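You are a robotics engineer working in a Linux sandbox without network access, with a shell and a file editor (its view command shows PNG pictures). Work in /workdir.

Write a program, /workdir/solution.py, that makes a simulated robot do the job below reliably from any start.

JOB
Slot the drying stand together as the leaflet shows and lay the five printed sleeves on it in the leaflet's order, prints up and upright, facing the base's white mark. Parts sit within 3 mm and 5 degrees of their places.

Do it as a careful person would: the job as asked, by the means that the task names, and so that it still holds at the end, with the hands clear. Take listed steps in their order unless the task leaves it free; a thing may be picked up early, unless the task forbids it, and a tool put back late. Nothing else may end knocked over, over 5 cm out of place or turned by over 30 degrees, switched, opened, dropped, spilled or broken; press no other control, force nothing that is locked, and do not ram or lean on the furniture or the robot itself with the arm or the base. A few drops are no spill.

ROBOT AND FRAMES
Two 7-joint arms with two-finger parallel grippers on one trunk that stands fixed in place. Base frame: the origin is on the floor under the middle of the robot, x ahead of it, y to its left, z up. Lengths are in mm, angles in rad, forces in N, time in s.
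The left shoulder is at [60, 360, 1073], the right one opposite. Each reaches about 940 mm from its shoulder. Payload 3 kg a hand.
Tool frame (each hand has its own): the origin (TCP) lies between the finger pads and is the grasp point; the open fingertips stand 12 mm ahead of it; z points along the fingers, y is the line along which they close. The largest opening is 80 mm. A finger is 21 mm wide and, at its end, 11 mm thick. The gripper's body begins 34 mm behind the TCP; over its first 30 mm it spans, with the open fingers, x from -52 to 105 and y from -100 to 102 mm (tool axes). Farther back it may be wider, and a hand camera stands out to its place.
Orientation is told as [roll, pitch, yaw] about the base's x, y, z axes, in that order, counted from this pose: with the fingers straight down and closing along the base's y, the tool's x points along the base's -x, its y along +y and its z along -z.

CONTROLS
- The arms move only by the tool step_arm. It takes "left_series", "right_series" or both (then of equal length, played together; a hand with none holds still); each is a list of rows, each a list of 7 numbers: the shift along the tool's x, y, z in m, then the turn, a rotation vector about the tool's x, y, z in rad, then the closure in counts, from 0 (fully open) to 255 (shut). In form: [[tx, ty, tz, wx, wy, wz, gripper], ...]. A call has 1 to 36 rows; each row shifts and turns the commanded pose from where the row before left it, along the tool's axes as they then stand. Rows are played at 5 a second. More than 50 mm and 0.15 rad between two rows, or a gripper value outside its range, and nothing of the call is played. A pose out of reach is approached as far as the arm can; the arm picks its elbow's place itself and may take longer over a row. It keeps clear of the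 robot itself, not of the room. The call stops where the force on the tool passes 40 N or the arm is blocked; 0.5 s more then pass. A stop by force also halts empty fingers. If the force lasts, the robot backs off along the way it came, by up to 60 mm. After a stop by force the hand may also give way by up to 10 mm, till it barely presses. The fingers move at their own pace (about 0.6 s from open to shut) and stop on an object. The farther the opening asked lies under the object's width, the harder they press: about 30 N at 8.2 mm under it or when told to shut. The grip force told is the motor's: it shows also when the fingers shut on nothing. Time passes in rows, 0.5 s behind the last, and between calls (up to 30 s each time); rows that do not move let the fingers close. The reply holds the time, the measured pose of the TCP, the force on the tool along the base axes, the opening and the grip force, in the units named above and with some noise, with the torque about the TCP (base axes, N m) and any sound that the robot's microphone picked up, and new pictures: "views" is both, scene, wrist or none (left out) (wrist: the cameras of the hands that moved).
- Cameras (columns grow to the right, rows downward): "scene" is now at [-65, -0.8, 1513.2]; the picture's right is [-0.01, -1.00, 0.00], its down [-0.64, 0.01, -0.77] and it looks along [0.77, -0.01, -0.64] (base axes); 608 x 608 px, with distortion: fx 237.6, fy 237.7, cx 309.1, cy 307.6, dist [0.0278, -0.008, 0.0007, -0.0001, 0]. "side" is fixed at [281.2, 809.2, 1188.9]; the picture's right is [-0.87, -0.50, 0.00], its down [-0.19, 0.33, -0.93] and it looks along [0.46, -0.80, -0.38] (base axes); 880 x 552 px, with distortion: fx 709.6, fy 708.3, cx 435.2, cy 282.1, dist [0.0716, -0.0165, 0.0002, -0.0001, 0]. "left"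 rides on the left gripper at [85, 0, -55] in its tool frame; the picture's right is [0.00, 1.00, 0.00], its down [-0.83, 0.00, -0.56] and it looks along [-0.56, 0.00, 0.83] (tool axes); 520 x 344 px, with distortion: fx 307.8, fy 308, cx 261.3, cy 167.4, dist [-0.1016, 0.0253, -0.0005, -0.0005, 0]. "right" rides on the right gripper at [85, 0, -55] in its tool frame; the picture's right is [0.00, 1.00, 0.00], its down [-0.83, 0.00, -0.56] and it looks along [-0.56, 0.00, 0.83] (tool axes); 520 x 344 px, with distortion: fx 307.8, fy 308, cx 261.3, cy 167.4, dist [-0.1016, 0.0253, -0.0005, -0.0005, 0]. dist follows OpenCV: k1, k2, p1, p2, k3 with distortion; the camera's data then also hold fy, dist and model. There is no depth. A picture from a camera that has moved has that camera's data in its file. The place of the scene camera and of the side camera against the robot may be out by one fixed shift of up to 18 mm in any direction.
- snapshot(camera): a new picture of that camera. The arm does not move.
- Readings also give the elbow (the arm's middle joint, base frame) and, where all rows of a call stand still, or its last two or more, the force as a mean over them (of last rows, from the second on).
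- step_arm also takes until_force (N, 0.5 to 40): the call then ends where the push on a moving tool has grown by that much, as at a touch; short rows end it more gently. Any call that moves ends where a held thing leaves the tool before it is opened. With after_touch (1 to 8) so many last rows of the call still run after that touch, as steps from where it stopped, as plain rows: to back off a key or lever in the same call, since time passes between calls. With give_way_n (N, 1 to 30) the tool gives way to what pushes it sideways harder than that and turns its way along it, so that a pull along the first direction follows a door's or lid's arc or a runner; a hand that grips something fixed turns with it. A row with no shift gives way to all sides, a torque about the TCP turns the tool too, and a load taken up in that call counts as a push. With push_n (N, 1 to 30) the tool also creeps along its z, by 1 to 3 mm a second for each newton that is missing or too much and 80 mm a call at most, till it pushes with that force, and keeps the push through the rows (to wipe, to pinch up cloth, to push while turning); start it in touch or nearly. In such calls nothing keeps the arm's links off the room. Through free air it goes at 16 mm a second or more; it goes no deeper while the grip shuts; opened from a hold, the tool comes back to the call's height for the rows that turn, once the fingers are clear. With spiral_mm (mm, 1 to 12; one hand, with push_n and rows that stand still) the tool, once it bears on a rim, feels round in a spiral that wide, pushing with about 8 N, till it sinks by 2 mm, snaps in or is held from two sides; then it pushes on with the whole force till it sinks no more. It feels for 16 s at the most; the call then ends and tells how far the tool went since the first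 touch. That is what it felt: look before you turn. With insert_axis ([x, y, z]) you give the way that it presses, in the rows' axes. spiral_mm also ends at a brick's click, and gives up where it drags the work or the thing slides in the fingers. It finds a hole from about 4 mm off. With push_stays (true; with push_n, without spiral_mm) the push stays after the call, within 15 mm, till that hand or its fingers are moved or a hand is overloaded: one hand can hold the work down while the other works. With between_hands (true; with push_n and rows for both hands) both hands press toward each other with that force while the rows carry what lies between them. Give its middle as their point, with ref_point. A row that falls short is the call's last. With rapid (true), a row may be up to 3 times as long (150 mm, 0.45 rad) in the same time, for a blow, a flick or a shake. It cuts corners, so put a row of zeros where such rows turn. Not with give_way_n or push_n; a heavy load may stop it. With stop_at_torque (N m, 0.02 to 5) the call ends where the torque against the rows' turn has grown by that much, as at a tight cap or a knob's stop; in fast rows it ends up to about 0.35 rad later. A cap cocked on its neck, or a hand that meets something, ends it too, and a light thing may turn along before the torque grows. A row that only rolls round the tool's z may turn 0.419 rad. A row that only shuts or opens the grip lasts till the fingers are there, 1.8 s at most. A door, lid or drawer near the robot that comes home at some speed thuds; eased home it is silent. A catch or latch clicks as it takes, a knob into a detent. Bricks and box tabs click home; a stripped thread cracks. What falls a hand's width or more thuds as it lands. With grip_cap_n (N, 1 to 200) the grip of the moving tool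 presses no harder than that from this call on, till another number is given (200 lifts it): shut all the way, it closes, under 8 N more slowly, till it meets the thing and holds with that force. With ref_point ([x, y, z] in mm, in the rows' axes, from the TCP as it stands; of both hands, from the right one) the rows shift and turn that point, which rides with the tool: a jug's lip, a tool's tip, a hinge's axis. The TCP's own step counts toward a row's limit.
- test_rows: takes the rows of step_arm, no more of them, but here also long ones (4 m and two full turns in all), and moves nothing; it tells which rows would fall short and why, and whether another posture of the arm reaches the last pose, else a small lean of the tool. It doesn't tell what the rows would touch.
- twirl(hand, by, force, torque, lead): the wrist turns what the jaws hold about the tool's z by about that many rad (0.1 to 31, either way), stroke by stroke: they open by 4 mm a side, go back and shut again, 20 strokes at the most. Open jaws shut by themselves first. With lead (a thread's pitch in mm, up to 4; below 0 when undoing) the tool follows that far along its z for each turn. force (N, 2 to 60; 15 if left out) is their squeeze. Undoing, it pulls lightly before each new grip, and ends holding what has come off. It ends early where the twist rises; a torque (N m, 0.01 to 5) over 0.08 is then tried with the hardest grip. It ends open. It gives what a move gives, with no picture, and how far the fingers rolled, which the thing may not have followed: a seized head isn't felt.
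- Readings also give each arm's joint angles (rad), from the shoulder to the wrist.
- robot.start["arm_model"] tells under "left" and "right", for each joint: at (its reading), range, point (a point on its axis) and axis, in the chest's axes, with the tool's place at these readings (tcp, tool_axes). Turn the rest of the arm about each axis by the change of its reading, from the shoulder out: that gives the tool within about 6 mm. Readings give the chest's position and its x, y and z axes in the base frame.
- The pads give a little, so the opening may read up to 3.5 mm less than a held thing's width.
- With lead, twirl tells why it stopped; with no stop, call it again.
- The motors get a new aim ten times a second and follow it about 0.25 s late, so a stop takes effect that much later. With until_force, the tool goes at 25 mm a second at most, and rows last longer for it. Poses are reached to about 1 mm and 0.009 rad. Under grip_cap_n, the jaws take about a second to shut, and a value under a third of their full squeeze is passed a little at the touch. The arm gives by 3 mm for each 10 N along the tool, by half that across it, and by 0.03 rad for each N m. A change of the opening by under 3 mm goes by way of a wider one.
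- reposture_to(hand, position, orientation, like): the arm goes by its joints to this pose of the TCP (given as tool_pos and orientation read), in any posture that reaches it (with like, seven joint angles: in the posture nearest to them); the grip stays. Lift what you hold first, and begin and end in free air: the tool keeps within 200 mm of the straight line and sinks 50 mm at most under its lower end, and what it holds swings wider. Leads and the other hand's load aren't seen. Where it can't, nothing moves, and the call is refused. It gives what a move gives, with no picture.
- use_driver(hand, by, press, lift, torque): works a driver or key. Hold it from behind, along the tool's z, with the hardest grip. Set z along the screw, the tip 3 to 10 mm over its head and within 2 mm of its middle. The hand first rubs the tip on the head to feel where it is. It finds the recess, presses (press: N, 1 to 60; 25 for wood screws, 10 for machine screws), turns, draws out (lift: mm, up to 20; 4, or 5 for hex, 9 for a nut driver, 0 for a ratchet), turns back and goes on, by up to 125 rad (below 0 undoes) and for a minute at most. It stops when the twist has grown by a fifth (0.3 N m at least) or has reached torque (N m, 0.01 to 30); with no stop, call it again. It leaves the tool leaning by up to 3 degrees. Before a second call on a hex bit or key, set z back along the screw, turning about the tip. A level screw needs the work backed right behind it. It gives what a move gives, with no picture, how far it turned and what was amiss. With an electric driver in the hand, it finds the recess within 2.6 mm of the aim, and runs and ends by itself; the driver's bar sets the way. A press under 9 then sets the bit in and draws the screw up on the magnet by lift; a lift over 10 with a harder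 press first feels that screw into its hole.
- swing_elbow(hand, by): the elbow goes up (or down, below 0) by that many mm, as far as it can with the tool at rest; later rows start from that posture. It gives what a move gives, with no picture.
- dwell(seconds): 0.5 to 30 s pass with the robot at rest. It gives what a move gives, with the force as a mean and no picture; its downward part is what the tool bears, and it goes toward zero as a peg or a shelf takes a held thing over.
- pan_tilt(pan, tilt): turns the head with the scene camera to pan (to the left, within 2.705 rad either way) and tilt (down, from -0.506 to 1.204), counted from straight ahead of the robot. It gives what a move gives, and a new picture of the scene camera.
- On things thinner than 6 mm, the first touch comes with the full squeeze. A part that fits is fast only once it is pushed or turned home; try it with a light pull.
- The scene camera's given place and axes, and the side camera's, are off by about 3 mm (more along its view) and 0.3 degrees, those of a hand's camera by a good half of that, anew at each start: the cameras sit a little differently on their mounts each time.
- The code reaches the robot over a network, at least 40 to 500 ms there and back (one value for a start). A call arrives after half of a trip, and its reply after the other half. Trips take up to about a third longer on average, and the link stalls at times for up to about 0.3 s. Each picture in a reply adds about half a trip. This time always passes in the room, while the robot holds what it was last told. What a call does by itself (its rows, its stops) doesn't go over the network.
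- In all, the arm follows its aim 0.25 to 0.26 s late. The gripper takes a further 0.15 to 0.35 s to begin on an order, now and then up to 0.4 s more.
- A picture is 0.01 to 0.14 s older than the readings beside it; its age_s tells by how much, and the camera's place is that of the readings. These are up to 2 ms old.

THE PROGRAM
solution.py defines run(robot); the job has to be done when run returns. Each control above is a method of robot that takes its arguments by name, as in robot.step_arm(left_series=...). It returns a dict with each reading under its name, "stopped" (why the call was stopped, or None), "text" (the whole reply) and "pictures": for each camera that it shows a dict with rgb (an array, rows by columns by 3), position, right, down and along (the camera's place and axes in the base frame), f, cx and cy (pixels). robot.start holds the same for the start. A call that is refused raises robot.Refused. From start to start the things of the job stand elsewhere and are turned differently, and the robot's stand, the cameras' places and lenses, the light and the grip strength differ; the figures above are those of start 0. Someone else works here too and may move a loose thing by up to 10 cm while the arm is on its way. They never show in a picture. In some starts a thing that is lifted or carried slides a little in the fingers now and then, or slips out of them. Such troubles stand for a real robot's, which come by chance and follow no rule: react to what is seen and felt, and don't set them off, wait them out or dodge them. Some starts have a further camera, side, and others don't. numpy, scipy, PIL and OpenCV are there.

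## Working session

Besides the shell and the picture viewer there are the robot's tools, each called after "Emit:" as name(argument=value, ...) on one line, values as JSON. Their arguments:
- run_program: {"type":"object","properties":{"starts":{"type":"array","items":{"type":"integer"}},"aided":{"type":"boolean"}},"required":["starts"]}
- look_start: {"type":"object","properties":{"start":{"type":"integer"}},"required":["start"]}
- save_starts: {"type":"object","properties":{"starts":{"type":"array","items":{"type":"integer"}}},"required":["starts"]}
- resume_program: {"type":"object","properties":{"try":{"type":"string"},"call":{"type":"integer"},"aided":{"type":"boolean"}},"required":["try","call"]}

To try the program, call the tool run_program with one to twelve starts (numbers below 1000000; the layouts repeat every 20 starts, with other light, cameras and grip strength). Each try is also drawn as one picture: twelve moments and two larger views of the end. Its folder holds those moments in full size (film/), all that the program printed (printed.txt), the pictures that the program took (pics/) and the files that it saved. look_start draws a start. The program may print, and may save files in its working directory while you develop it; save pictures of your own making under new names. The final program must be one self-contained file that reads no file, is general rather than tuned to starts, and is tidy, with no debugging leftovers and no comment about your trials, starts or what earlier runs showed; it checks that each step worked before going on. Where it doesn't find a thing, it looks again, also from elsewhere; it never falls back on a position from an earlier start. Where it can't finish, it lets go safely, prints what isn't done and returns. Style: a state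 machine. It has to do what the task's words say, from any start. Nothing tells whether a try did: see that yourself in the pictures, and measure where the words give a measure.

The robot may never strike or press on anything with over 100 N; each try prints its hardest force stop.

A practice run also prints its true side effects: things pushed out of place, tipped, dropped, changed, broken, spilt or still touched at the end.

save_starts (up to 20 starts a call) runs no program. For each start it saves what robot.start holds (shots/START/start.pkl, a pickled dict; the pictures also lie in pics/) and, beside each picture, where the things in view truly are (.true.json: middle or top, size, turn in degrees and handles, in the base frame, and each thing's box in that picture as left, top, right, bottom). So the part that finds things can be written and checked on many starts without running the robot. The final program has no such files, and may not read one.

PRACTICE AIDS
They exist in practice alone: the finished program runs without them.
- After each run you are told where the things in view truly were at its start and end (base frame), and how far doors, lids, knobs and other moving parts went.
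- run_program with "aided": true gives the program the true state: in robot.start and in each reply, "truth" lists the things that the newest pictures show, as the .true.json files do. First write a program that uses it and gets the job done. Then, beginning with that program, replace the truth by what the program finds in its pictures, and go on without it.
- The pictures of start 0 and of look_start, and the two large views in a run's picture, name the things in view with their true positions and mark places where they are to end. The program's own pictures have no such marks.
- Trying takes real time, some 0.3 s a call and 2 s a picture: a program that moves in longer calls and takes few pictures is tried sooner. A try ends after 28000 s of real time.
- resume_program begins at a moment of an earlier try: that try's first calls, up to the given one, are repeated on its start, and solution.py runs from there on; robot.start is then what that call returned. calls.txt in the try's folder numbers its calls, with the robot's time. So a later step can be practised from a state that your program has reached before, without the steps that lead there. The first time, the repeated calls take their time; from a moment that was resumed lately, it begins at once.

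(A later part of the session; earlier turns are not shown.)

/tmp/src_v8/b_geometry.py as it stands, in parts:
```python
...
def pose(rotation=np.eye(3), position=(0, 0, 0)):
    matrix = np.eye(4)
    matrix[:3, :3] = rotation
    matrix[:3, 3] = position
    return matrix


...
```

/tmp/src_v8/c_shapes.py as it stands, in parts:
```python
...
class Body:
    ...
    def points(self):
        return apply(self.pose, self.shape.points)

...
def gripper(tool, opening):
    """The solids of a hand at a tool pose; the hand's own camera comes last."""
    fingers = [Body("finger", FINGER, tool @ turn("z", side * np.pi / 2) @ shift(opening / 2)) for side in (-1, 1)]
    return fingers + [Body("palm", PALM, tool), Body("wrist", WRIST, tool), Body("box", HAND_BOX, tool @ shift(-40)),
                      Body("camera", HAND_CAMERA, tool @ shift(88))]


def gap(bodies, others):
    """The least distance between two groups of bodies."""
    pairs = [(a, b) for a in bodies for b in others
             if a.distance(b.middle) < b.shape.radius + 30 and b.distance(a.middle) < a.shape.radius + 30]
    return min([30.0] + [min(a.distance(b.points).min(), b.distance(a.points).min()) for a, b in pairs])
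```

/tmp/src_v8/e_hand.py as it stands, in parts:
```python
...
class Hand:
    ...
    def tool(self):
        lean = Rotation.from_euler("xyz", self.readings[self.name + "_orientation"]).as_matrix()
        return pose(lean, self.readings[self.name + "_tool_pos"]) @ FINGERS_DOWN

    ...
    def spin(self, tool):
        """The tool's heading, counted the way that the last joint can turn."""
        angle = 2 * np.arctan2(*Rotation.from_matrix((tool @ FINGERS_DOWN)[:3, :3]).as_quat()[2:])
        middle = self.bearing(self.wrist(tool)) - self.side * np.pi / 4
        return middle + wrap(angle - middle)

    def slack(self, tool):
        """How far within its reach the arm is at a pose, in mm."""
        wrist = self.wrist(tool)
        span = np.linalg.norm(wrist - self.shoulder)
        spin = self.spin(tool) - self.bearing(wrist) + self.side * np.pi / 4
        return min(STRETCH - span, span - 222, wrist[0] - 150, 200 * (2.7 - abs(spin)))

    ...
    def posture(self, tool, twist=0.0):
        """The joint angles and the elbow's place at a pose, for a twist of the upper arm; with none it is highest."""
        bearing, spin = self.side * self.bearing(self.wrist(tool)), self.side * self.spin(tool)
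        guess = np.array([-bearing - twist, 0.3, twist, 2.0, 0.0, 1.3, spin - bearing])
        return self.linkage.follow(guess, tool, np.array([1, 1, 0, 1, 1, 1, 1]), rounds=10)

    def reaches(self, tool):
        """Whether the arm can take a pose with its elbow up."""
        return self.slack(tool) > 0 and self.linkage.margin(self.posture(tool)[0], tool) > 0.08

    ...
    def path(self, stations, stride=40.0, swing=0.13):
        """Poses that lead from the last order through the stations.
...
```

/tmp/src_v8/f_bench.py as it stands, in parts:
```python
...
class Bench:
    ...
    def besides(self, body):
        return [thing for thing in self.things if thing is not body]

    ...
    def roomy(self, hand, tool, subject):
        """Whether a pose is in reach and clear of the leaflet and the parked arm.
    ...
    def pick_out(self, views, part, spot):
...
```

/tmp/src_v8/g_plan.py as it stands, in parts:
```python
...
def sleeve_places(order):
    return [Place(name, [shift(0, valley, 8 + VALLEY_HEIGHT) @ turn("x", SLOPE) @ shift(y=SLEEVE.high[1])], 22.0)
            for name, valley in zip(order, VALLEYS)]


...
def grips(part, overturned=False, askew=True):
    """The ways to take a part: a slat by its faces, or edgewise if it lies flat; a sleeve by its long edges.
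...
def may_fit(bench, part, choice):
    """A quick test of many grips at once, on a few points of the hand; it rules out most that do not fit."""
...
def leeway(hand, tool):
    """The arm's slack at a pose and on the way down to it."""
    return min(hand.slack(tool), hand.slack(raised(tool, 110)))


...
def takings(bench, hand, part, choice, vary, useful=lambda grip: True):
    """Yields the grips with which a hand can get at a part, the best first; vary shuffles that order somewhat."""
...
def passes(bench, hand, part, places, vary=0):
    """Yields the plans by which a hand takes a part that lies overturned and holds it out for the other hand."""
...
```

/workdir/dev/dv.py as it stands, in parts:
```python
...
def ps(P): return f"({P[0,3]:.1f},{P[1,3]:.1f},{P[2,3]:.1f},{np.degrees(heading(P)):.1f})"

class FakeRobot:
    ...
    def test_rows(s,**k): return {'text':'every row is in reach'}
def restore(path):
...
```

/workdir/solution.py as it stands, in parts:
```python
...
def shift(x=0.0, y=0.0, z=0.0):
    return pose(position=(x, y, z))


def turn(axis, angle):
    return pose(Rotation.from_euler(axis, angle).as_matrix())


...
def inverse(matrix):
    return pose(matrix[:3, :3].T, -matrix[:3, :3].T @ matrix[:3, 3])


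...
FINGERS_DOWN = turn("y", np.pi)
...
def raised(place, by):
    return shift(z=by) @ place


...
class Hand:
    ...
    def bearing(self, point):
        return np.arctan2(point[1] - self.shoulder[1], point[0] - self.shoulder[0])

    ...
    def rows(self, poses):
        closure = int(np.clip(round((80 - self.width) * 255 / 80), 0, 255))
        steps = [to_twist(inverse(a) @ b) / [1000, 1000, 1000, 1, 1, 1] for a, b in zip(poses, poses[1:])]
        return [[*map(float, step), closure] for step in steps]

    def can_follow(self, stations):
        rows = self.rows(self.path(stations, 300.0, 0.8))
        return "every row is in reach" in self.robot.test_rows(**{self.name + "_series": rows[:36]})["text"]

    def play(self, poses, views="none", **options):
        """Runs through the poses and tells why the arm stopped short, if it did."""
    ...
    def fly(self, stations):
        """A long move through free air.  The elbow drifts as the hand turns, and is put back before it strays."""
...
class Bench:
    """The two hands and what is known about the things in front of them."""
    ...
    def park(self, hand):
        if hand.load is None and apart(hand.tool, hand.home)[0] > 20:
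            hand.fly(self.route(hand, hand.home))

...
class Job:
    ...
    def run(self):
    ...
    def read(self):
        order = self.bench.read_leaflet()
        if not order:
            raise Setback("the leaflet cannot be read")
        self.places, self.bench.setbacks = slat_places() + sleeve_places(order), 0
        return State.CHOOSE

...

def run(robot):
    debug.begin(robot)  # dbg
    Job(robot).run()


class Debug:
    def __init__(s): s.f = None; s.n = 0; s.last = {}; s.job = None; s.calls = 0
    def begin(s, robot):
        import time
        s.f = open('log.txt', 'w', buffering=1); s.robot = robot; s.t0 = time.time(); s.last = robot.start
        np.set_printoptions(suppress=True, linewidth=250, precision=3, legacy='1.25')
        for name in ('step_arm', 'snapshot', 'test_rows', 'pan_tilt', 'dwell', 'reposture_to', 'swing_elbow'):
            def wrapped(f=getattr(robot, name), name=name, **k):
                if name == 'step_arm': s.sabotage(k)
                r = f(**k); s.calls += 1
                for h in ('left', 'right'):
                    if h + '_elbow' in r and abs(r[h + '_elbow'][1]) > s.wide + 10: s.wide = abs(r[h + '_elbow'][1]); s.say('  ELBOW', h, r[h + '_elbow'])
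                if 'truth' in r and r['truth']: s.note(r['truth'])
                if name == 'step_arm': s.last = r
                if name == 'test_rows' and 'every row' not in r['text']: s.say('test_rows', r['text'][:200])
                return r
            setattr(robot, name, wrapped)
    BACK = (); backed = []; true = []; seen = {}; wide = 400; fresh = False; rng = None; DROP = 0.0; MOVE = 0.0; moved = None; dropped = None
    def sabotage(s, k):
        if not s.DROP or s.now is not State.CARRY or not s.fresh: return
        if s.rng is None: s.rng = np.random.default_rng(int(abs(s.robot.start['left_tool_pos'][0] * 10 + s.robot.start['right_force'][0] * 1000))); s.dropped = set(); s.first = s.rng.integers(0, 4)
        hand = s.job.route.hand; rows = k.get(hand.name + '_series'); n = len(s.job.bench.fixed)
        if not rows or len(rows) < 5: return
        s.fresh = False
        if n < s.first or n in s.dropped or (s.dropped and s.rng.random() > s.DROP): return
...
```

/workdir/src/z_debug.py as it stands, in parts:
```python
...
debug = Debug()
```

Emit:
run_program(starts=[162,171,170,173,175,176,177], aided=true)

```text
start 162: the program ran to its end; ended at 1252 s after 670 calls; force stops 0; side effects: none; picture: runs/039_start162/film.png
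truly, at the start (base frame, mm): stand base middle [503.0, 105.0, 753.0], turned -90.0 degrees; cross bearer middle [522.0, 373.0, 772.0], turned -2.0 degrees; cross bearer middle [521.0, 337.0, 772.0], turned -2.0 degrees; cross bearer middle [519.0, 301.0, 772.0], turned -2.0 degrees; toothed rail middle [525.0, 445.0, 776.0], turned -2.0 degrees; side guard middle [527.0, 517.0, 776.0], turned -2.0 degrees; toothed rail middle [523.0, 409.0, 776.0], turned -2.0 degrees; side guard middle [526.0, 481.0, 776.0], turned -2.0 degrees; orange printed sleeve middle [600.0, -211.0, 759.0], turned -95.0 degrees; green printed sleeve middle [397.0, -193.0, 759.0], turned -95.0 degrees; purple printed sleeve middle [668.0, -217.0, 759.0], turned -95.0 degrees; red printed sleeve middle [532.0, -205.0, 759.0], turned -95.0 degrees; blue printed sleeve middle [465.0, -199.0, 759.0], turned -95.0 degrees; sleeve board middle [532.0, -205.0, 749.0], turned -95.0 degrees; slat board middle [523.0, 409.0, 749.0], turned -92.0 degrees; leaflet middle [840.0, 79.0, 873.0], turned -88.0 degrees
truly, at the end (base frame, mm): stand base middle [500.0, 103.0, 753.0], turned -89.0 degrees; cross bearer middle [400.0, 102.0, 779.0], turned -89.0 degrees; cross bearer middle [500.0, 103.0, 779.0], turned -89.0 degrees; cross bearer middle [600.0, 105.0, 779.0], turned -89.0 degrees; toothed rail middle [501.0, 34.0, 803.0], turned 1.0 degrees; side guard middle [502.0, -29.0, 803.0], turned 1.0 degrees; toothed rail middle [499.0, 173.0, 803.0], turned 1.0 degrees; side guard middle [498.0, 237.0, 803.0], turned 1.0 degrees; orange printed sleeve middle [403.0, 102.0, 821.0], turned -89.0 degrees; green printed sleeve middle [453.0, 102.0, 821.0], turned -89.0 degrees; purple printed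 sleeve middle [503.0, 102.0, 821.0], turned -89.0 degrees; red printed sleeve middle [553.0, 103.0, 821.0], turned -89.0 degrees; blue printed sleeve middle [603.0, 106.0, 821.0], turned -89.0 degrees; slat board middle [523.0, 409.0, 749.0], turned -92.0 degrees; sleeve board middle [532.0, -205.0, 749.0], turned -95.0 degrees
carry: the green has left the fingers
shove: the green has to be moved
shove: the green has to be moved
shove: the green has to be moved
shove: the green has to be moved
shove: the green has to be moved
shove: the green has to be moved
all done

start 171: the program ran to its end; ended at 1105 s after 621 calls; force stops 0; side effects: none; picture: runs/039_start171/film.png
truly, at the start (base frame, mm): stand base middle [565.0, 96.0, 753.0], turned -86.0 degrees; cross bearer middle [562.0, 374.0, 772.0], turned 0.0 degrees; cross bearer middle [562.0, 338.0, 772.0], turned 0.0 degrees; cross bearer middle [562.0, 302.0, 772.0], turned 0.0 degrees; toothed rail middle [562.0, 446.0, 776.0], turned 0.0 degrees; side guard middle [562.0, 518.0, 776.0], turned 0.0 degrees; toothed rail middle [562.0, 410.0, 776.0], turned 0.0 degrees; side guard middle [562.0, 482.0, 776.0], turned 0.0 degrees; orange printed sleeve middle [658.0, -210.0, 759.0], turned -90.0 degrees; green printed sleeve middle [454.0, -211.0, 759.0], turned -90.0 degrees; purple printed sleeve middle [726.0, -210.0, 759.0], turned -90.0 degrees; red printed sleeve middle [590.0, -210.0, 759.0], turned -90.0 degrees; blue printed sleeve middle [522.0, -210.0, 759.0], turned -90.0 degrees; slat board middle [562.0, 410.0, 749.0], turned -90.0 degrees; sleeve board middle [590.0, -210.0, 749.0], turned -90.0 degrees; leaflet middle [892.0, 74.0, 873.0], turned -95.0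 degrees
truly, at the end (base frame, mm): stand base middle [565.0, 96.0, 753.0], turned -86.0 degrees; cross bearer middle [465.0, 89.0, 779.0], turned -86.0 degrees; cross bearer middle [565.0, 96.0, 779.0], turned -86.0 degrees; cross bearer middle [664.0, 103.0, 779.0], turned -86.0 degrees; toothed rail middle [570.0, 26.0, 803.0], turned 4.0 degrees; side guard middle [574.0, -37.0, 803.0], turned 4.0 degrees; toothed rail middle [560.0, 166.0, 803.0], turned 4.0 degrees; side guard middle [556.0, 228.0, 803.0], turned 4.0 degrees; orange printed sleeve middle [469.0, 89.0, 821.0], turned -86.0 degrees; green printed sleeve middle [518.0, 92.0, 821.0], turned -86.0 degrees; purple printed sleeve middle [568.0, 94.0, 821.0], turned -86.0 degrees; red printed sleeve middle [618.0, 99.0, 821.0], turned -86.0 degrees; blue printed sleeve middle [668.0, 102.0, 821.0], turned -86.0 degrees; slat board middle [562.0, 410.0, 749.0], turned -90.0 degrees
carry: the guard has left the fingers
carry: injected flip
carry: injected flip
all done

start 170: the program ran to its end; ended at 1005 s after 549 calls; force stops 0; side effects: none; picture: runs/039_start170/film.png
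truly, at the start (base frame, mm): stand base middle [595.0, 147.0, 753.0], turned -92.0 degrees; cross bearer middle [603.0, 422.0, 772.0], turned -1.0 degrees; cross bearer middle [602.0, 386.0, 772.0], turned -1.0 degrees; cross bearer middle [602.0, 350.0, 772.0], turned -1.0 degrees; toothed rail middle [604.0, 494.0, 776.0], turned -1.0 degrees; side guard middle [605.0, 566.0, 776.0], turned -1.0 degrees; toothed rail middle [603.0, 458.0, 776.0], turned -1.0 degrees; side guard middle [605.0, 530.0, 776.0], turned -1.0 degrees; orange printed sleeve middle [702.0, -182.0, 759.0], turned -95.0 degrees; green printed sleeve middle [499.0, -162.0, 759.0], turned -95.0 degrees; purple printed sleeve middle [769.0, -188.0, 759.0], turned -95.0 degrees; red printed sleeve middle [634.0, -175.0, 759.0], turned -95.0 degrees; blue printed sleeve middle [566.0, -169.0, 759.0], turned -95.0 degrees; sleeve board middle [634.0, -175.0, 749.0], turned -95.0 degrees; slat board middle [603.0, 458.0, 749.0], turned -91.0 degrees; leaflet middle [949.0, 137.0, 873.0], turned -89.0 degrees
truly, at the end (base frame, mm): stand base middle [595.0, 147.0, 753.0], turned -92.0 degrees; cross bearer middle [495.0, 149.0, 779.0], turned -91.0 degrees; cross bearer middle [595.0, 147.0, 779.0], turned -91.0 degrees; cross bearer middle [694.0, 144.0, 779.0], turned -91.0 degrees; toothed rail middle [593.0, 77.0, 803.0], turned -1.0 degrees; side guard middle [592.0, 13.0, 803.0], turned -2.0 degrees; toothed rail middle [596.0, 216.0, 803.0], turned -2.0 degrees; side guard middle [597.0, 279.0, 803.0], turned -2.0 degrees; orange printed sleeve middle [498.0, 147.0, 821.0], turned -91.0 degrees; green printed sleeve middle [548.0, 147.0, 821.0], turned -91.0 degrees; purple printed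 sleeve middle [598.0, 146.0, 821.0], turned -91.0 degrees; red printed sleeve middle [648.0, 145.0, 821.0], turned -91.0 degrees; blue printed sleeve middle [698.0, 143.0, 821.0], turned -91.0 degrees; slat board middle [604.0, 458.0, 749.0], turned -91.0 degrees
carry: the rail has left the fingers
carry: the guard has left the fingers
carry: injected flip
all done

start 173: the program ran to its end; ended at 1027 s after 537 calls; force stops 0; side effects: none; picture: runs/039_start173/film.png
truly, at the start (base frame, mm): stand base middle [556.0, -6.0, 753.0], turned -86.0 degrees; cross bearer middle [576.0, 271.0, 772.0], turned -2.0 degrees; cross bearer middle [575.0, 235.0, 772.0], turned -2.0 degrees; cross bearer middle [573.0, 199.0, 772.0], turned -2.0 degrees; toothed rail middle [579.0, 343.0, 776.0], turned -2.0 degrees; side guard middle [581.0, 414.0, 776.0], turned -2.0 degrees; toothed rail middle [577.0, 307.0, 776.0], turned -2.0 degrees; side guard middle [580.0, 379.0, 776.0], turned -2.0 degrees; orange printed sleeve middle [617.0, -323.0, 759.0], turned -87.0 degrees; green printed sleeve middle [413.0, -332.0, 759.0], turned -87.0 degrees; purple printed sleeve middle [685.0, -319.0, 759.0], turned -87.0 degrees; red printed sleeve middle [549.0, -326.0, 759.0], turned -87.0 degrees; blue printed sleeve middle [481.0, -329.0, 759.0], turned -87.0 degrees; slat board middle [577.0, 307.0, 749.0], turned -92.0 degrees; sleeve board middle [549.0, -326.0, 749.0], turned -87.0 degrees; leaflet middle [862.0, 23.0, 873.0], turned -91.0 degrees
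truly, at the end (base frame, mm): stand base middle [556.0, -6.0, 753.0], turned -86.0 degrees; cross bearer middle [456.0, -13.0, 779.0], turned -86.0 degrees; cross bearer middle [556.0, -6.0, 779.0], turned -86.0 degrees; cross bearer middle [656.0, 0.0, 779.0], turned -86.0 degrees; toothed rail middle [561.0, -76.0, 803.0], turned 4.0 degrees; side guard middle [565.0, -139.0, 803.0], turned 4.0 degrees; toothed rail middle [552.0, 64.0, 803.0], turned 4.0 degrees; side guard middle [548.0, 126.0, 803.0], turned 4.0 degrees; orange printed sleeve middle [460.0, -13.0, 821.0], turned -86.0 degrees; green printed sleeve middle [510.0, -11.0, 821.0], turned -86.0 degrees; purple printed sleeve middle [560.0, -7.0, 821.0], turned -86.0 degrees; red printed sleeve middle [610.0, -3.0, 821.0], turned -86.0 degrees; blue printed sleeve middle [659.0, 1.0, 821.0], turned -86.0 degrees; sleeve board middle [549.0, -326.0, 749.0], turned -87.0 degrees; slat board middle [577.0, 306.0, 749.0], turned -92.0 degrees
pick: the blue has left the fingers
carry: injected flip
all done

start 175: the program ran to its end; ended at 847 s after 421 calls; force stops 0; side effects: none; picture: runs/039_start175/film.png
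truly, at the start (base frame, mm): stand base middle [480.0, 60.0, 753.0], turned -88.0 degrees; cross bearer middle [462.0, 324.0, 772.0], turned 0.0 degrees; cross bearer middle [462.0, 288.0, 772.0], turned 0.0 degrees; cross bearer middle [462.0, 252.0, 772.0], turned 0.0 degrees; toothed rail middle [462.0, 396.0, 776.0], turned 0.0 degrees; side guard middle [462.0, 468.0, 776.0], turned 0.0 degrees; toothed rail middle [462.0, 360.0, 776.0], turned 0.0 degrees; side guard middle [462.0, 432.0, 776.0], turned 0.0 degrees; orange printed sleeve middle [542.0, -258.0, 759.0], turned -90.0 degrees; green printed sleeve middle [338.0, -260.0, 759.0], turned -90.0 degrees; purple printed sleeve middle [610.0, -258.0, 759.0], turned -90.0 degrees; red printed sleeve middle [474.0, -259.0, 759.0], turned -90.0 degrees; blue printed sleeve middle [406.0, -260.0, 759.0], turned -90.0 degrees; slat board middle [462.0, 360.0, 749.0], turned -90.0 degrees; sleeve board middle [474.0, -259.0, 749.0], turned -90.0 degrees; leaflet middle [793.0, 67.0, 873.0], turned -84.0 degrees
truly, at the end (base frame, mm): stand base middle [480.0, 60.0, 753.0], turned -88.0 degrees; cross bearer middle [380.0, 57.0, 779.0], turned -88.0 degrees; cross bearer middle [480.0, 60.0, 779.0], turned -88.0 degrees; cross bearer middle [580.0, 64.0, 779.0], turned -88.0 degrees; toothed rail middle [482.0, -10.0, 803.0], turned 2.0 degrees; side guard middle [484.0, -72.0, 803.0], turned 2.0 degrees; toothed rail middle [478.0, 130.0, 803.0], turned 2.0 degrees; side guard middle [476.0, 193.0, 803.0], turned 2.0 degrees; orange printed sleeve middle [542.0, -258.0, 759.0], turned -90.0 degrees; green printed sleeve middle [294.0, -260.0, 752.0], turned -90.0 degrees; purple printed sleeve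 middle [610.0, -258.0, 759.0], turned -90.0 degrees; red printed sleeve middle [474.0, -259.0, 759.0], turned -90.0 degrees; blue printed sleeve middle [395.0, -269.0, 759.0], turned -94.0 degrees; sleeve board middle [474.0, -259.0, 749.0], turned -90.0 degrees
carry: injected flip
shove: the green has to be moved
shove: the blue has to be moved
find: the left arm has not arrived: None
find: the left arm has not arrived: None
find: the left arm has not arrived: None
find: the left arm has not arrived: None
find: the left arm has not arrived: None
find: the left arm has not arrived: None
find: the left arm has not arrived: None
find: the left arm has not arrived: None
find: the left arm has not arrived: None
too many setbacks in a row
not done: blue, red, purple, green, orange

start 176: the program ran to its end; ended at 1070 s after 609 calls; force stops 0; side effects: none; picture: runs/039_start176/film.png
truly, at the start (base frame, mm): stand base middle [469.0, 64.0, 753.0], turned -89.0 degrees; cross bearer middle [462.0, 324.0, 772.0], turned 0.0 degrees; cross bearer middle [462.0, 288.0, 772.0], turned 0.0 degrees; cross bearer middle [462.0, 252.0, 772.0], turned 0.0 degrees; toothed rail middle [462.0, 396.0, 776.0], turned 0.0 degrees; side guard middle [462.0, 468.0, 776.0], turned 0.0 degrees; toothed rail middle [462.0, 360.0, 776.0], turned 0.0 degrees; side guard middle [462.0, 432.0, 776.0], turned 0.0 degrees; orange printed sleeve middle [523.0, -256.0, 759.0], turned -96.0 degrees; green printed sleeve middle [320.0, -236.0, 759.0], turned -96.0 degrees; purple printed sleeve middle [590.0, -263.0, 759.0], turned -96.0 degrees; red printed sleeve middle [455.0, -250.0, 759.0], turned -96.0 degrees; blue printed sleeve middle [387.0,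 -243.0, 759.0], turned -96.0 degrees; sleeve board middle [455.0, -250.0, 749.0], turned -96.0 degrees; slat board middle [462.0, 360.0, 749.0], turned -90.0 degrees; leaflet middle [781.0, 51.0, 873.0], turned -86.0 degrees
truly, at the end (base frame, mm): stand base middle [469.0, 64.0, 753.0], turned -89.0 degrees; cross bearer middle [369.0, 62.0, 779.0], turned -89.0 degrees; cross bearer middle [469.0, 64.0, 779.0], turned -89.0 degrees; cross bearer middle [569.0, 66.0, 779.0], turned -89.0 degrees; toothed rail middle [470.0, -6.0, 803.0], turned 1.0 degrees; side guard middle [472.0, -69.0, 803.0], turned 1.0 degrees; toothed rail middle [468.0, 134.0, 803.0], turned 1.0 degrees; side guard middle [467.0, 197.0, 803.0], turned 1.0 degrees; orange printed sleeve middle [372.0, 63.0, 821.0], turned -89.0 degrees; green printed sleeve middle [422.0, 63.0, 821.0], turned -89.0 degrees; purple printed sleeve middle [472.0, 63.0, 821.0], turned -89.0 degrees; red printed sleeve middle [522.0, 64.0, 821.0], turned -89.0 degrees; blue printed sleeve middle [572.0, 66.0, 821.0], turned -89.0 degrees; slat board middle [462.0, 360.0, 749.0], turned -90.0 degrees; sleeve board middle [455.0, -250.0, 749.0], turned -96.0 degrees
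carry: injected flip
carry: injected flip
all done

start 177: the program ran to its end; ended at 1105 s after 596 calls; force stops 0; side effects: none; picture: runs/039_start177/film.png
truly, at the start (base frame, mm): stand base middle [528.0, 102.0, 753.0], turned -90.0 degrees; cross bearer middle [511.0, 373.0, 772.0], turned -2.0 degrees; cross bearer middle [510.0, 337.0, 772.0], turned -2.0 degrees; cross bearer middle [509.0, 301.0, 772.0], turned -2.0 degrees; toothed rail middle [513.0, 445.0, 776.0], turned -2.0 degrees; side guard middle [516.0, 517.0, 776.0], turned -2.0 degrees; toothed rail middle [512.0, 409.0, 776.0], turned -2.0 degrees; side guard middle [514.0, 481.0, 776.0], turned -2.0 degrees; orange printed sleeve middle [575.0, -241.0, 759.0], turned -94.0 degrees; green printed sleeve middle [371.0, -228.0, 759.0], turned -94.0 degrees; purple printed sleeve middle [643.0, -245.0, 759.0], turned -94.0 degrees; red printed sleeve middle [507.0, -236.0, 759.0], turned -94.0 degrees; blue printed sleeve middle [439.0, -232.0, 759.0], turned -94.0 degrees; sleeve board middle [507.0, -236.0, 749.0], turned -94.0 degrees; slat board middle [512.0, 409.0, 749.0], turned -92.0 degrees; leaflet middle [844.0, 127.0, 873.0], turned -86.0 degrees
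truly, at the end (base frame, mm): stand base middle [528.0, 102.0, 753.0], turned -90.0 degrees; cross bearer middle [428.0, 102.0, 779.0], turned -90.0 degrees; cross bearer middle [528.0, 101.0, 779.0], turned -90.0 degrees; cross bearer middle [628.0, 100.0, 779.0], turned -90.0 degrees; toothed rail middle [528.0, 31.0, 803.0], turned 0.0 degrees; side guard middle [527.0, -32.0, 803.0], turned 0.0 degrees; toothed rail middle [529.0, 171.0, 803.0], turned -1.0 degrees; side guard middle [529.0, 234.0, 803.0], turned 0.0 degrees; orange printed sleeve middle [431.0, 102.0, 821.0], turned -90.0 degrees; green printed sleeve middle [481.0, 99.0, 821.0], turned -90.0 degrees; purple printed sleeve middle [531.0, 100.0, 821.0], turned -90.0 degrees; red printed sleeve middle [581.0, 100.0, 821.0], turned -90.0 degrees; blue printed sleeve middle [631.0, 100.0, 821.0], turned -90.0 degrees; slat board middle [512.0, 409.0, 749.0], turned -92.0 degrees; sleeve board middle [507.0, -236.0, 749.0], turned -94.0 degrees
carry: injected flip
carry: injected flip
all done
```

```bash
cd /workdir && grep -v "best_fit\|truth\|NEW" runs/039_start175/log.txt | awk '/shove right blue|shove left blue/{f=1} f' | cut -c1-230 | head -70; tail -3 runs/039_start175/calls.txt | cut -c1-300
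```

```text
   shove left blue [-30.    1.6   0. ] (419.1,-269.5,773.6|131.9,180.0) True
   SETBACK shove: the blue has to be moved
     #379 left n=12 to [ 419.1 -269.5  808.6] err [-1.3 -1.5  3.3] [ 0.23 -0.26 -0.16] F[0.0, -0.7, 0.6] open 0.0 g15.8    
     #380 left n=1 to [ 419.1 -269.5  798.6] err [ 2.6  1.3 -1.4] [-0.37 -0.18  0.36] F[0.7, -0.7, -0.5] open 0.0 g16.3    
     #381 left n=1 to [ 419.1 -269.5  798.6] err [ 0.2 -0.5 -0. ] [ 0.14  0.28 -0.16] F[0.8, 0.7, -1.1] open 0.0 g16.2    
     #382 left n=13 to [ 419.1 -269.5  761.6] err [-0.4  0.9 11.3] [ 0.14  0.28 -0.16] F[0.7, 0.8, 0.5] open 0.0 g16.7 {'until_force': 3} stopped in row 11 (left hand): the force on the tool changed by as much as was asked; the co
     #383 left n=10 to [ 388.7 -267.   772.9] err [0.1 0.8 0.2] [-0.09 -0.08  0.  ] F[1.0, 0.2, 2.9] open 0.0 g16.7 {'push_n': 4, 'insert_axis': [-0.004999979166692586, 0.001999973666735683, 0.9999855000517082]}  t: 792.9 
     #384 left n=4 to [ 388.8 -266.2  808.1] err [ 0.3  0.7 -1.5] [ 0.09  0.08 -0.  ] F[0.2, -0.1, -0.5] open 0.0 g16.6    
FIND blue call=384 t=794.6 wall=645
     #385 left n=15 to [ 340.3  190.1 1035.1] err [  49.9 -456.2 -199.3] [  0.04   0.23 -34.09] F[-0.1, 0.7, 0.2] open 0.0 g16.2    
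   SETBACK find: the left arm has not arrived: None
RECOVER blue call=385 t=796.0 wall=646
     #386 left n=3 to [ 390.2 -266.1  835.8] err [-0.2  0.1 -0.3] [ 0.  0. -0.] F[-0.1, -0.1, 0.5] open 6.0 g0.0    
     #387 left n=4 to [ 390.4 -266.2  870.8] err [ -0.4   0.2 -35.3] [0. 0. 0.] F[-1.4, -0.1, 1.0] open 6.0 g0.0    
     #388 right n=3 to [ 319.7 -379.9 1078.6] err [-0.1  0.1 -0.2] [-0.11 -0.   -0.17] F[-0.8, -0.2, -0.1] open 79.8 g0.1    
CHOOSE blue call=388 t=800.5 wall=648
FIND blue call=388 t=800.5 wall=648
     #389 left n=15 to [ 336.5  228.  1044. ] err [  53.5 -494.  -208.5] [  0.03   0.24 -36.94] F[0.8, 0.4, -0.3] open 6.0 g0.1    
   SETBACK find: the left arm has not arrived: None
RECOVER blue call=389 t=801.6 wall=648
     #390 left n=3 to [ 390.  -266.   835.5] err [-0. -0.  0.] [-0.  0. -0.] F[-0.7, 1.2, 0.0] open 12.2 g0.1    
     #391 left n=4 to [ 390.2 -266.1  870.5] err [ -0.2   0.1 -35. ] [ 0.  0. -0.] F[1.3, 0.1, -0.4] open 12.2 g0.0    
     #392 right n=3 to [ 319.7 -379.9 1078.6] err [-0.1  0.1 -0.2] [-0.11 -0.   -0.17] F[0.4, 0.0, -0.7] open 79.8 g0.1    
CHOOSE blue call=392 t=806.2 wall=651
FIND blue call=392 t=806.2 wall=651
     #393 left n=15 to [ 336.5  228.  1044. ] err [  53.5 -494.  -208.5] [  0.03   0.24 -36.94] F[0.8, 0.6, 0.3] open 12.2 g0.0    
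   SETBACK find: the left arm has not arrived: None
RECOVER blue call=393 t=807.3 wall=651
     #394 left n=3 to [ 390.  -266.   835.5] err [ 0.1 -0.   0. ] [-0.  0. -0.] F[0.2, -0.1, 0.7] open 18.1 g0.0    
     #395 left n=4 to [ 390.2 -266.1  870.5] err [ -0.2   0.1 -34.9] [ 0.  0. -0.] F[-0.2, -0.4, 0.3] open 18.1 g0.2    
     #396 right n=3 to [ 319.7 -379.9 1078.6] err [-0.1  0.1 -0.2] [-0.11 -0.   -0.17] F[0.2, -0.5, -0.4] open 79.8 g0.0    
CHOOSE blue call=396 t=811.7 wall=654
FIND blue call=396 t=811.7 wall=654
     #397 left n=15 to [ 336.5  228.  1044. ] err [  53.6 -494.  -208.5] [  0.03   0.24 -36.94] F[0.8, -0.5, 0.3] open 18.1 g0.1    
   SETBACK find: the left arm has not arrived: None
RECOVER blue call=397 t=812.8 wall=655
     #398 left n=3 to [ 390.1 -266.   835.5] err [-0. -0.  0.] [-0.  0. -0.] F[0.7, -0.1, 1.1] open 24.3 g0.0    
     #399 left n=4 to [ 390.3 -266.1  870.5] err [ -0.2   0.1 -35. ] [ 0.  0. -0.] F[0.3, -0.2, 0.1] open 24.3 g0.1    
     #400 right n=3 to [ 319.7 -379.9 1078.6] err [-0.1  0.1 -0.2] [-0.11 -0.   -0.17] F[-0.7, 0.4, 0.3] open 79.8 g0.1    
CHOOSE blue call=400 t=817.4 wall=657
FIND blue call=400 t=817.4 wall=657
     #401 left n=15 to [ 336.5  228.  1044. ] err [  53.5 -494.  -208.4] [  0.03   0.24 -36.94] F[0.3, -0.7, 0.9] open 24.3 g0.1    
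   SETBACK find: the left arm has not arrived: None
RECOVER blue call=401 t=818.6 wall=658
     #402 left n=3 to [ 390.  -266.   835.6] err [ 0.1 -0.   0. ] [ 0. -0.  0.] F[-0.5, -0.2, 0.1] open 29.9 g0.0    
     #403 left n=4 to [ 390.2 -266.1  870.6] err [ -0.1   0.1 -35. ] [0. 0. 0.] F[-0.8, -0.2, 0.6] open 29.9 g0.1    
     #404 right n=3 to [ 319.7 -379.9 1078.6] err [-0.1  0.1 -0.2] [-0.11 -0.   -0.17] F[-0.3, -0.5, 0.1] open 79.8 g0.2    
CHOOSE blue call=404 t=823.1 wall=660
FIND blue call=404 t=823.1 wall=660
     #405 left n=15 to [ 336.5  228.  1044. ] err [  53.6 -494.  -208.4] [  0.03   0.24 -36.94] F[0.0, -0.2, -0.8] open 29.9 g0.0    
   SETBACK find: the left arm has not arrived: None
RECOVER blue call=405 t=824.3 wall=660
     #406 left n=3 to [ 390.1 -266.   835.6] err [ 0. -0. -0.] [-0.  0. -0.] F[0.8, 0.3, -0.7] open 35.8 g0.1    
     #407 left n=4 to [ 390.3 -266.1  870.6] err [ -0.2   0.1 -35. ] [ 0.  0. -0.] F[-1.0, -0.2, -0.1] open 35.8 g0.1    
     #408 right n=3 to [ 319.7 -379.9 1078.6] err [-0.1  0.1 -0.2] [-0.11 -0.   -0.17] F[0.4, 0.4, -0.2] open 79.8 g0.0    
CHOOSE blue call=408 t=828.6 wall=662
FIND blue call=408 t=828.6 wall=662
     #409 left n=15 to [ 336.5  228.  1044. ] err [  53.6 -494.  -208.4] [  0.03   0.24 -36.94] F[-0.4, 0.3, 0.0] open 35.8 g0.1    
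   SETBACK find: the left arm has not arrived: None
RECOVER blue call=409 t=829.8 wall=663
     #410 left n=3 to [ 390.1 -266.   835.6] err [ 0. -0. -0.] [ 0. -0.  0.] F[0.6, 0.0, 0.3] open 41.8 g0.0    
     #411 left n=4 to [ 390.3 -266.1  870.6] err [ -0.2   0.1 -35. ] [0. 0. 0.] F[-0.3, -0.5, 0.0] open 41.8 g0.1    
     #412 right n=3 to [ 319.7 -379.9 1078.6] err [-0.1  0.1 -0.2] [-0.11 -0.   -0.17] F[0.3, -0.4, -0.5] open 79.8 g0.0    
CHOOSE blue call=412 t=834.3 wall=665
FIND blue call=412 t=834.3 wall=665
     #413 left n=15 to [ 336.5  228.  1044. ] err [  53.6 -494.  -208.4] [  0.03   0.24 -36.94] F[-1.0, 0.5, -0.2] open 41.8 g0.0    
   SETBACK find: the left arm has not arrived: None
RECOVER blue call=413 t=835.5 wall=666
     #414 left n=3 to [ 390.1 -266.   835.6] err [ 0. -0. -0.] [-0.  0. -0.] F[0.4, -0.8, 0.2] open 47.7 g0.1    
     #415 left n=4 to [ 390.3 -266.1  870.6] err [ -0.2   0.1 -35. ] [0. 0. 0.] F[0.2, 0.0, -0.5] open 47.7 g0.0    
419 844.0 s step_arm
420 845.5 s step_arm
421 846.6 s step_arm
```

```bash
cd /workdir && grep -v "best_fit\|  #" runs/039_start162/log.txt | awk '/SETBACK/{f=1} f' | grep -v "^ *swing\|ELBOW\|^CHOOSE\|^ *gone\|truth\|^FIND\|refit" | cut -c1-200 | head -70; ls runs/039_start162/*seek.jpg
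```

```text
   SETBACK carry: the green has left the fingers
RECOVER green call=398 t=661.8 wall=539
   stand (501.1,106.1,767.6|-90.6,0.0) 0.86
   sought green (529.9,287.7,765.5|-6.6,177.1) 0.98 501
PLAN green call=414 t=682.1 wall=583
SHOVE green call=415 t=682.1 wall=597
   shove left green [ 8.  69.5 -0. ] (427.6,299.7,772.8|83.3,165.0) True
   SETBACK shove: the green has to be moved
     NEW 421 green printed sleeve [528.0, 288.0, 773.0] -7.0 169
     NEW 422 green printed sleeve [529.0, 303.0, 764.0] -18.0 177
   stand (500.9,105.9,767.6|-90.6,0.0) 0.84
   sought green (528.4,303.1,765.7|-17.9,176.9) 0.97 516
PLAN green call=440 t=754.8 wall=645
SHOVE green call=441 t=754.8 wall=658
   shove left green [-90.4  29.2  -0. ] (528.4,303.1,778.2|72.1,180.0) True
   SETBACK shove: the green has to be moved
     NEW 447 green printed sleeve [447.0, 330.0, 758.0] -18.0 174
   stand (501.2,105.9,767.6|-90.6,0.0) 0.81
   sought green (447.0,330.2,760.6|-17.6,174.0) 0.98 536
PLAN green call=461 t=815.8 wall=708
SHOVE green call=462 t=815.8 wall=720
   shove left green [-28.6   9.1  -0. ] (447.2,330.2,773.2|117.4,180.0) True
   SETBACK shove: the green has to be moved
     NEW 466 green printed sleeve [421.0, 338.0, 756.0] -17.0 174
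   stand (501.0,105.8,767.6|-90.6,0.0) 0.82
   sought green (420.9,338.2,757.7|-17.5,173.9) 0.98 545
PLAN green call=480 t=871.7 wall=774
   test_rows right hand would fall short: row 4, 5, 6, 7, 8, 9 (row 4: the arm would meet the other arm; short by 56.0 mm and 0.209 rad; another posture of the arm reaches the last pose)
   test_rows right hand would fall short: row 4, 5, 6, 7, 8, 9 (row 4: the arm would meet the other arm; short by 56.0 mm and 0.209 rad; another posture of the arm reaches the last pose)
   test_rows right hand would fall short: row 4, 5, 6, 7, 8, 9 (row 4: the arm would meet the other arm; short by 56.0 mm and 0.209 rad; another posture of the arm reaches the last pose)
   test_rows right hand would fall short: row 4, 5, 6, 7, 8 (row 4: the arm would meet the other arm; short by 56.0 mm and 0.209 rad; another posture of the arm reaches the last pose)
   test_rows right hand would fall short: row 4, 5, 6, 7, 8 (row 4: the arm would meet the other arm; short by 192.0 mm and 0.733 rad; another posture of the arm reaches the last pose)
   test_rows right hand would fall short: row 4, 5, 6, 7, 8 (row 4: the arm would meet the other arm; short by 192.0 mm and 0.733 rad; another posture of the arm reaches the last pose)
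   test_rows right hand would fall short: row 4, 5, 6, 7, 8 (row 4: the arm would meet the other arm; short by 192.0 mm and 0.733 rad; another posture of the arm reaches the last pose)
   test_rows right hand would fall short: row 4, 5, 6, 7 (row 4: the arm would meet the other arm; short by 192.0 mm and 0.733 rad; another posture of the arm reaches the last pose)
SHOVE green call=490 t=897.8 wall=800
   shove left green [ -9.  -28.6   0. ] (421.1,338.2,770.2|117.5,180.0) True
   SETBACK shove: the green has to be moved
     NEW 495 stand base [500.0, 104.0, 753.0] -90.0 0
     NEW 495 cross bearer [400.0, 102.0, 780.0] -89.0 0
     NEW 495 side guard [502.0, -29.0, 803.0] 1.0 0
     NEW 495 toothed rail [499.0, 174.0, 803.0] 1.0 0
     NEW 495 side guard [499.0, 236.0, 804.0] 1.0 4
     NEW 495 green printed sleeve [413.0, 316.0, 755.0] -20.0 174
     NEW 495 purple printed sleeve [503.0, 102.0, 821.0] -89.0 30
   stand (499.9,103.3,767.4|-89.1,0.0) 0.81
   sought green (413.0,315.7,757.0|-20.3,173.9) 0.98 540
PLAN green call=512 t=936.6 wall=848
   test_rows right hand would fall short: row 4, 5, 6, 7, 8 (row 4: the arm would meet the other arm; short by 171.0 mm and 0.646 rad; another posture of the arm reaches the last pose)
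   test_rows right hand would fall short: row 4, 5, 6, 7, 8 (row 4: the arm would meet the other arm; short by 171.0 mm and 0.646 rad; another posture of the arm reaches the last pose)
   test_rows right hand would fall short: row 4, 5, 6, 7, 8 (row 4: the arm would meet the other arm; short by 171.0 mm and 0.646 rad; another posture of the arm reaches the last pose)
   test_rows right hand would fall short: row 4, 5, 6, 7 (row 4: the arm would meet the other arm; short by 171.0 mm and 0.646 rad; another posture of the arm reaches the last pose)
   test_rows right hand would fall short: row 3, 4, 5, 6 (row 3: the arm would meet the other arm; short by 136.0 mm and 0.087 rad; another posture of the arm reaches the last pose)
   test_rows right hand would fall short: row 3, 4, 5, 6 (row 3: the arm would meet the other arm; short by 136.0 mm and 0.087 rad; another posture of the arm reaches the last pose)
   test_rows right hand would fall short: row 3, 4, 5, 6 (row 3: the arm would meet the other arm; short by 136.0 mm and 0.087 rad; another posture of the arm reaches the last pose)
   test_rows right hand would fall short: row 4, 5, 6, 7, 8, 9 (row 4: the arm would meet the other arm; short by 40.0 mm and 0.157 rad; another posture of the arm reaches the last pose)
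SHOVE green call=522 t=966.2 wall=874
   shove left green [10.4 28.1 -0. ] (413.2,315.7,769.5|114.7,180.0) True
   SETBACK shove: the green has to be moved
     NEW 527 green printed sleeve [419.0, 334.0, 755.0] -14.0 174
   stand (499.7,103.3,767.4|-89.1,0.0) 0.8
   sought green (418.4,334.3,757.2|-14.4,173.9) 0.98 603
PLAN green call=541 t=1000.4 wall=913
   test_rows right hand would fall short: row 4, 5, 6, 7, 8, 9 (row 4: the arm would meet the other arm; short by 54.0 mm and 0.192 rad; another posture of the arm reaches the last pose)
   test_rows right hand would fall short: row 4, 5, 6, 7, 8, 9 (row 4: the arm would meet the other arm; short by 54.0 mm and 0.192 rad; another posture of the arm reaches the last pose)
   test_rows right hand would fall short: row 4, 5, 6, 7, 8, 9 (row 4: the arm would meet the other arm; short by 54.0 mm and 0.192 rad; another posture of the arm reaches the last pose)
   test_rows right hand would fall short: row 4, 5, 6, 7, 8 (row 4: the arm would meet the other arm; short by 54.0 mm and 0.192 rad; another posture of the arm reaches the last pose)
   test_rows right hand would fall short: row 4, 5, 6, 7, 8, 9 (row 4: the arm would meet the other arm; short by 54.0 mm and 0.192 rad; another posture of the arm reaches the last pose)
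   test_rows right hand would fall short: row 4, 5, 6, 7, 8, 9 (row 4: the arm would meet the other arm; short by 54.0 mm and 0.192 rad; another posture of the arm reaches the last pose)
   test_rows right hand would fall short: row 4, 5, 6, 7, 8, 9 (row 4: the arm would meet the other arm; short by 54.0 mm and 0.192 rad; another posture of the arm reaches the last pose)
runs/039_start162/d0414_seek.jpg
runs/039_start162/d0440_seek.jpg
runs/039_start162/d0461_seek.jpg
runs/039_start162/d0480_seek.jpg
runs/039_start162/d0512_seek.jpg
runs/039_start162/d0541_seek.jpg
runs/039_start162/d0570_seek.jpg
```

```bash
cd /workdir && grep -v "best_fit\|  #" runs/039_start162/log.txt | grep -A6 "INJECT" | cut -c1-160 | head -12; cat > /tmp/t162.py <<'E'
import sys,time
sys.path.insert(0,'dev')
from dv import *
for n in sys.argv[1:]:
    b,views,part,D=restore(f'runs/039_start162/d0{n}_seek.pkl')
    debug.f=open('/tmp/dbg.txt','w')
    part=b.pick_out(views,part,D['spot'])
    pl=sleeve_places(['blue','red','purple','green','orange'])[3]
    print(n,debug.ps(part.pose))
    for h in b.hands:
        t=time.time()
        G=list(itertools.islice(takings(b,h,part,grips(part,overturned=True),0),60))
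        print(h.name,len(G),[(g.tool[0,3].round(),g.tool[2,3].round(1),round(g.tool[0,0],2)) for g in G[:30]])
        P=list(itertools.islice(passes(b,h,part,[pl],0),3)); print('  passes',[(p.grip.tool[:3,3].round(),) for p in P],time.time()-t)
E
python3 /tmp/t162.py 414 440 461 480 2>&1 | sed 's/np.float64//g'
```

```text
   INJECT flip green
     NEW 380 green printed sleeve [428.0, -116.0, 994.0] -134.0 21
     NEW 381 green printed sleeve [476.0, 14.0, 1005.0] 176.0 63
     NEW 382 green printed sleeve [499.0, 114.0, 1009.0] -173.0 93
     NEW 397 green printed sleeve [525.0, 207.0, 998.0] -34.0 123
     NEW 398 green printed sleeve [530.0, 288.0, 763.0] -7.0 177
   SETBACK carry: the green has left the fingers
414 (529.9,287.7,765.5|-6.6,177.1)
left 0 []
  passes [] 0.055257558822631836
right 0 []
  passes [] 0.0390925407409668
440 (528.4,303.1,765.7|-17.9,176.9)
left 0 []
  passes [] 0.3540065288543701
right 0 []
  passes [] 0.1305677890777588
461 (447.0,330.2,760.6|-17.6,174.0)
left 0 []
  passes [] 0.9394612312316895
right 0 []
  passes [] 0.6181442737579346
480 (420.9,338.2,757.7|-17.5,173.9)
left 0 []
  passes [] 1.1929106712341309
right 7 [((-45.0), (-4.0), (-0.97)), ((-45.0), (-1.5), (0.97)), ((-45.0), (-4.0), (0.97)), ((-30.0), (-4.0), (0.93)), ((-45.0), (-4.0), (0.93)), ((-30.0), (-7.5), (0.93)), ((-45.0), (-7.5), (0.93))]
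  passes [(array([-45.,  -0.,  -4.]),), (array([-45.,  -0.,  -4.]),), (array([-45.,  -0.,  -4.]),)] 1.4376771450042725
```

View /workdir/runs/039_start162/d0480_seek.jpg

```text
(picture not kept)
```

```bash
cd /workdir && cat > /tmp/t162b.py <<'E'
import sys,time,collections
sys.path.insert(0,'dev')
from dv import *
for n in sys.argv[1:]:
    b,views,part,D=restore(f'runs/039_start162/d0{n}_seek.pkl')
    debug.f=open('/tmp/dbg.txt','w')
    part=b.pick_out(views,part,D['spot'])
    print(n,debug.ps(part.pose))
    for h in b.hands:
        C=collections.Counter(); G=grips(part,overturned=True); mf=may_fit(b,part,G)
        for g,m in zip(G,mf):
            t=part.pose@g.tool; sol=gripper(t,g.width)
            lowest=[s.points[:,2].min()-b.table for s in sol]
            why=('mayfit' if not m else 'slack' if h.slack(t)<=0 else 'leeway' if leeway(h,t)<=0 else 'low' if min(lowest[:2])<=-2 or min(lowest[2:])<=22 else 'gap' if gap(sol,b.besides(part))<=1.2 else 'reach' if not h.reaches(t) else 'roomy' if not b.roomy(h,t,t[:3,3]) else 'ok')
            C[why]+=1
            if why in('reach','slack') and C[why]<3: print('   ',why,g.tool[:3,3].round(),round(h.spin(t),2),round(h.slack(t)),h.posture(t)[0])
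        print(h.name,len(G),dict(C))
E
python3 /tmp/t162b.py 440 461 480 2>&1 | sed 's/np.float64//g'
```

```text
440 (528.4,303.1,765.7|-17.9,176.9)
left 294 {'mayfit': 262, 'gap': 32}
    slack [ 0. -0. -2.] 2.83 -18 [ 0.966  1.482  0.     0.418 -0.052  1.218 -1.846]
    slack [ 0. -0. -2.] -0.31 -25 [ 0.941  1.449 -0.     0.468  0.07   1.238  1.23 ]
right 294 {'mayfit': 262, 'slack': 23, 'gap': 9}
461 (447.0,330.2,760.6|-17.6,174.0)
left 294 {'mayfit': 165, 'gap': 111, 'low': 5, 'leeway': 13}
    slack [ 0. -0. -2.] -0.3 -5 [1.03  1.313 0.    0.74  0.162 1.104 1.259]
    slack [ 0. -0. -2.] 2.84 -5 [ 1.03   1.313  0.     0.74   0.162  1.104 -1.882]
right 294 {'mayfit': 165, 'gap': 74, 'slack': 47, 'low': 8}
480 (420.9,338.2,757.7|-17.5,173.9)
    slack [-45.  -0.  -8.] -0.31 -1 [-0.108  0.604 -0.     3.004 -0.196 -0.919 -0.262]
    slack [-45.  -0.  -8.] -3.45 -1 [-0.108  0.604 -0.     3.004 -0.196 -0.919 -3.404]
left 294 {'mayfit': 161, 'leeway': 45, 'gap': 80, 'low': 4, 'slack': 4}
    slack [16. -0. -2.] -0.3 -1 [ 1.045  1.28  -0.     0.807  0.167  1.063  1.263]
    slack [16. -0. -2.] -0.3 -7 [1.018 1.354 0.    0.67  0.287 1.171 1.197]
right 294 {'mayfit': 161, 'gap': 69, 'low': 15, 'slack': 34, 'ok': 7, 'roomy': 8}
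```

```bash
cd /workdir && python3 - <<'E'
s=open('solution.py').read()
i=s.index('def run(robot):'); j=s.index('class Debug:')
probe='''def run(robot):
    debug.begin(robot)
    b = Bench(robot); L, R = b.hands
    b.park(R); b.park(L)
    t = shift(390, -266, 810) @ turn("z", np.radians(131.9-180)) @ FINGERS_DOWN
    print('slack', L.slack(t), L.posture(t))
    st = [shift(470, -200, 920) @ t @ inverse(shift(390,-266,810)) if False else shift(80, 66, 117) @ t, shift(29,-3,0) @ t, t]
    L.fly(st); print(L.tool[:3,3], L.angles, L.readings['left_elbow'])
    def test(stations):
        return robot.test_rows(left_series=L.rows(L.path(stations, 300, 0.8)))['text'][:260]
    for d in ((0,0,117),(40,0,117),(0,40,117),(40,40,117),(70,0,117),(70,70,117),(0,100,117)):
        print(d, test([shift(*d) @ L.aim]))
    L.play(L.path([raised(L.aim, 117)])); print(L.readings['text'][:500]); print(L.tool[:3,3], L.angles, L.readings['left_elbow'])
    for d in ((0,0,90),(40,0,90),(0,40,90),(40,40,90),(70,0,90),(70,70,90),(0,100,90)):
        print(d, test([shift(*d) @ L.aim]))
    L.play(L.path([shift(40,40,90) @ L.aim])); print(L.readings['text'][:100]); print(L.tool[:3,3], L.angles, L.readings['left_elbow'])
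    L.play(L.path([L.home])); print(L.readings['text'][:100]); print(L.tool[:3,3], L.angles, L.readings['left_elbow'])
    b.park(L)
    for h in (L,):
      for z in (830, 930, 1030):
        for x in (340, 380, 420, 460, 520):
            out = []
            for y in (-100, -150, -200, -250, -300):
                g = shift(x, y, z) @ turn("z", -0.8) @ FINGERS_DOWN
                out.append(f"{y}:{int(h.can_follow([shift(600,0,1000) @ FINGERS_DOWN, g]))}({np.degrees(h.bearing(g[:3,3])):.0f},{int(b.roomy(h,g,g[:3,3]))})")
            print(z, x, *out)


'''
open('solution.py','w').write(s[:i]+probe+s[j:])
E
python3 -m py_compile solution.py
```

```text
(no output)
```

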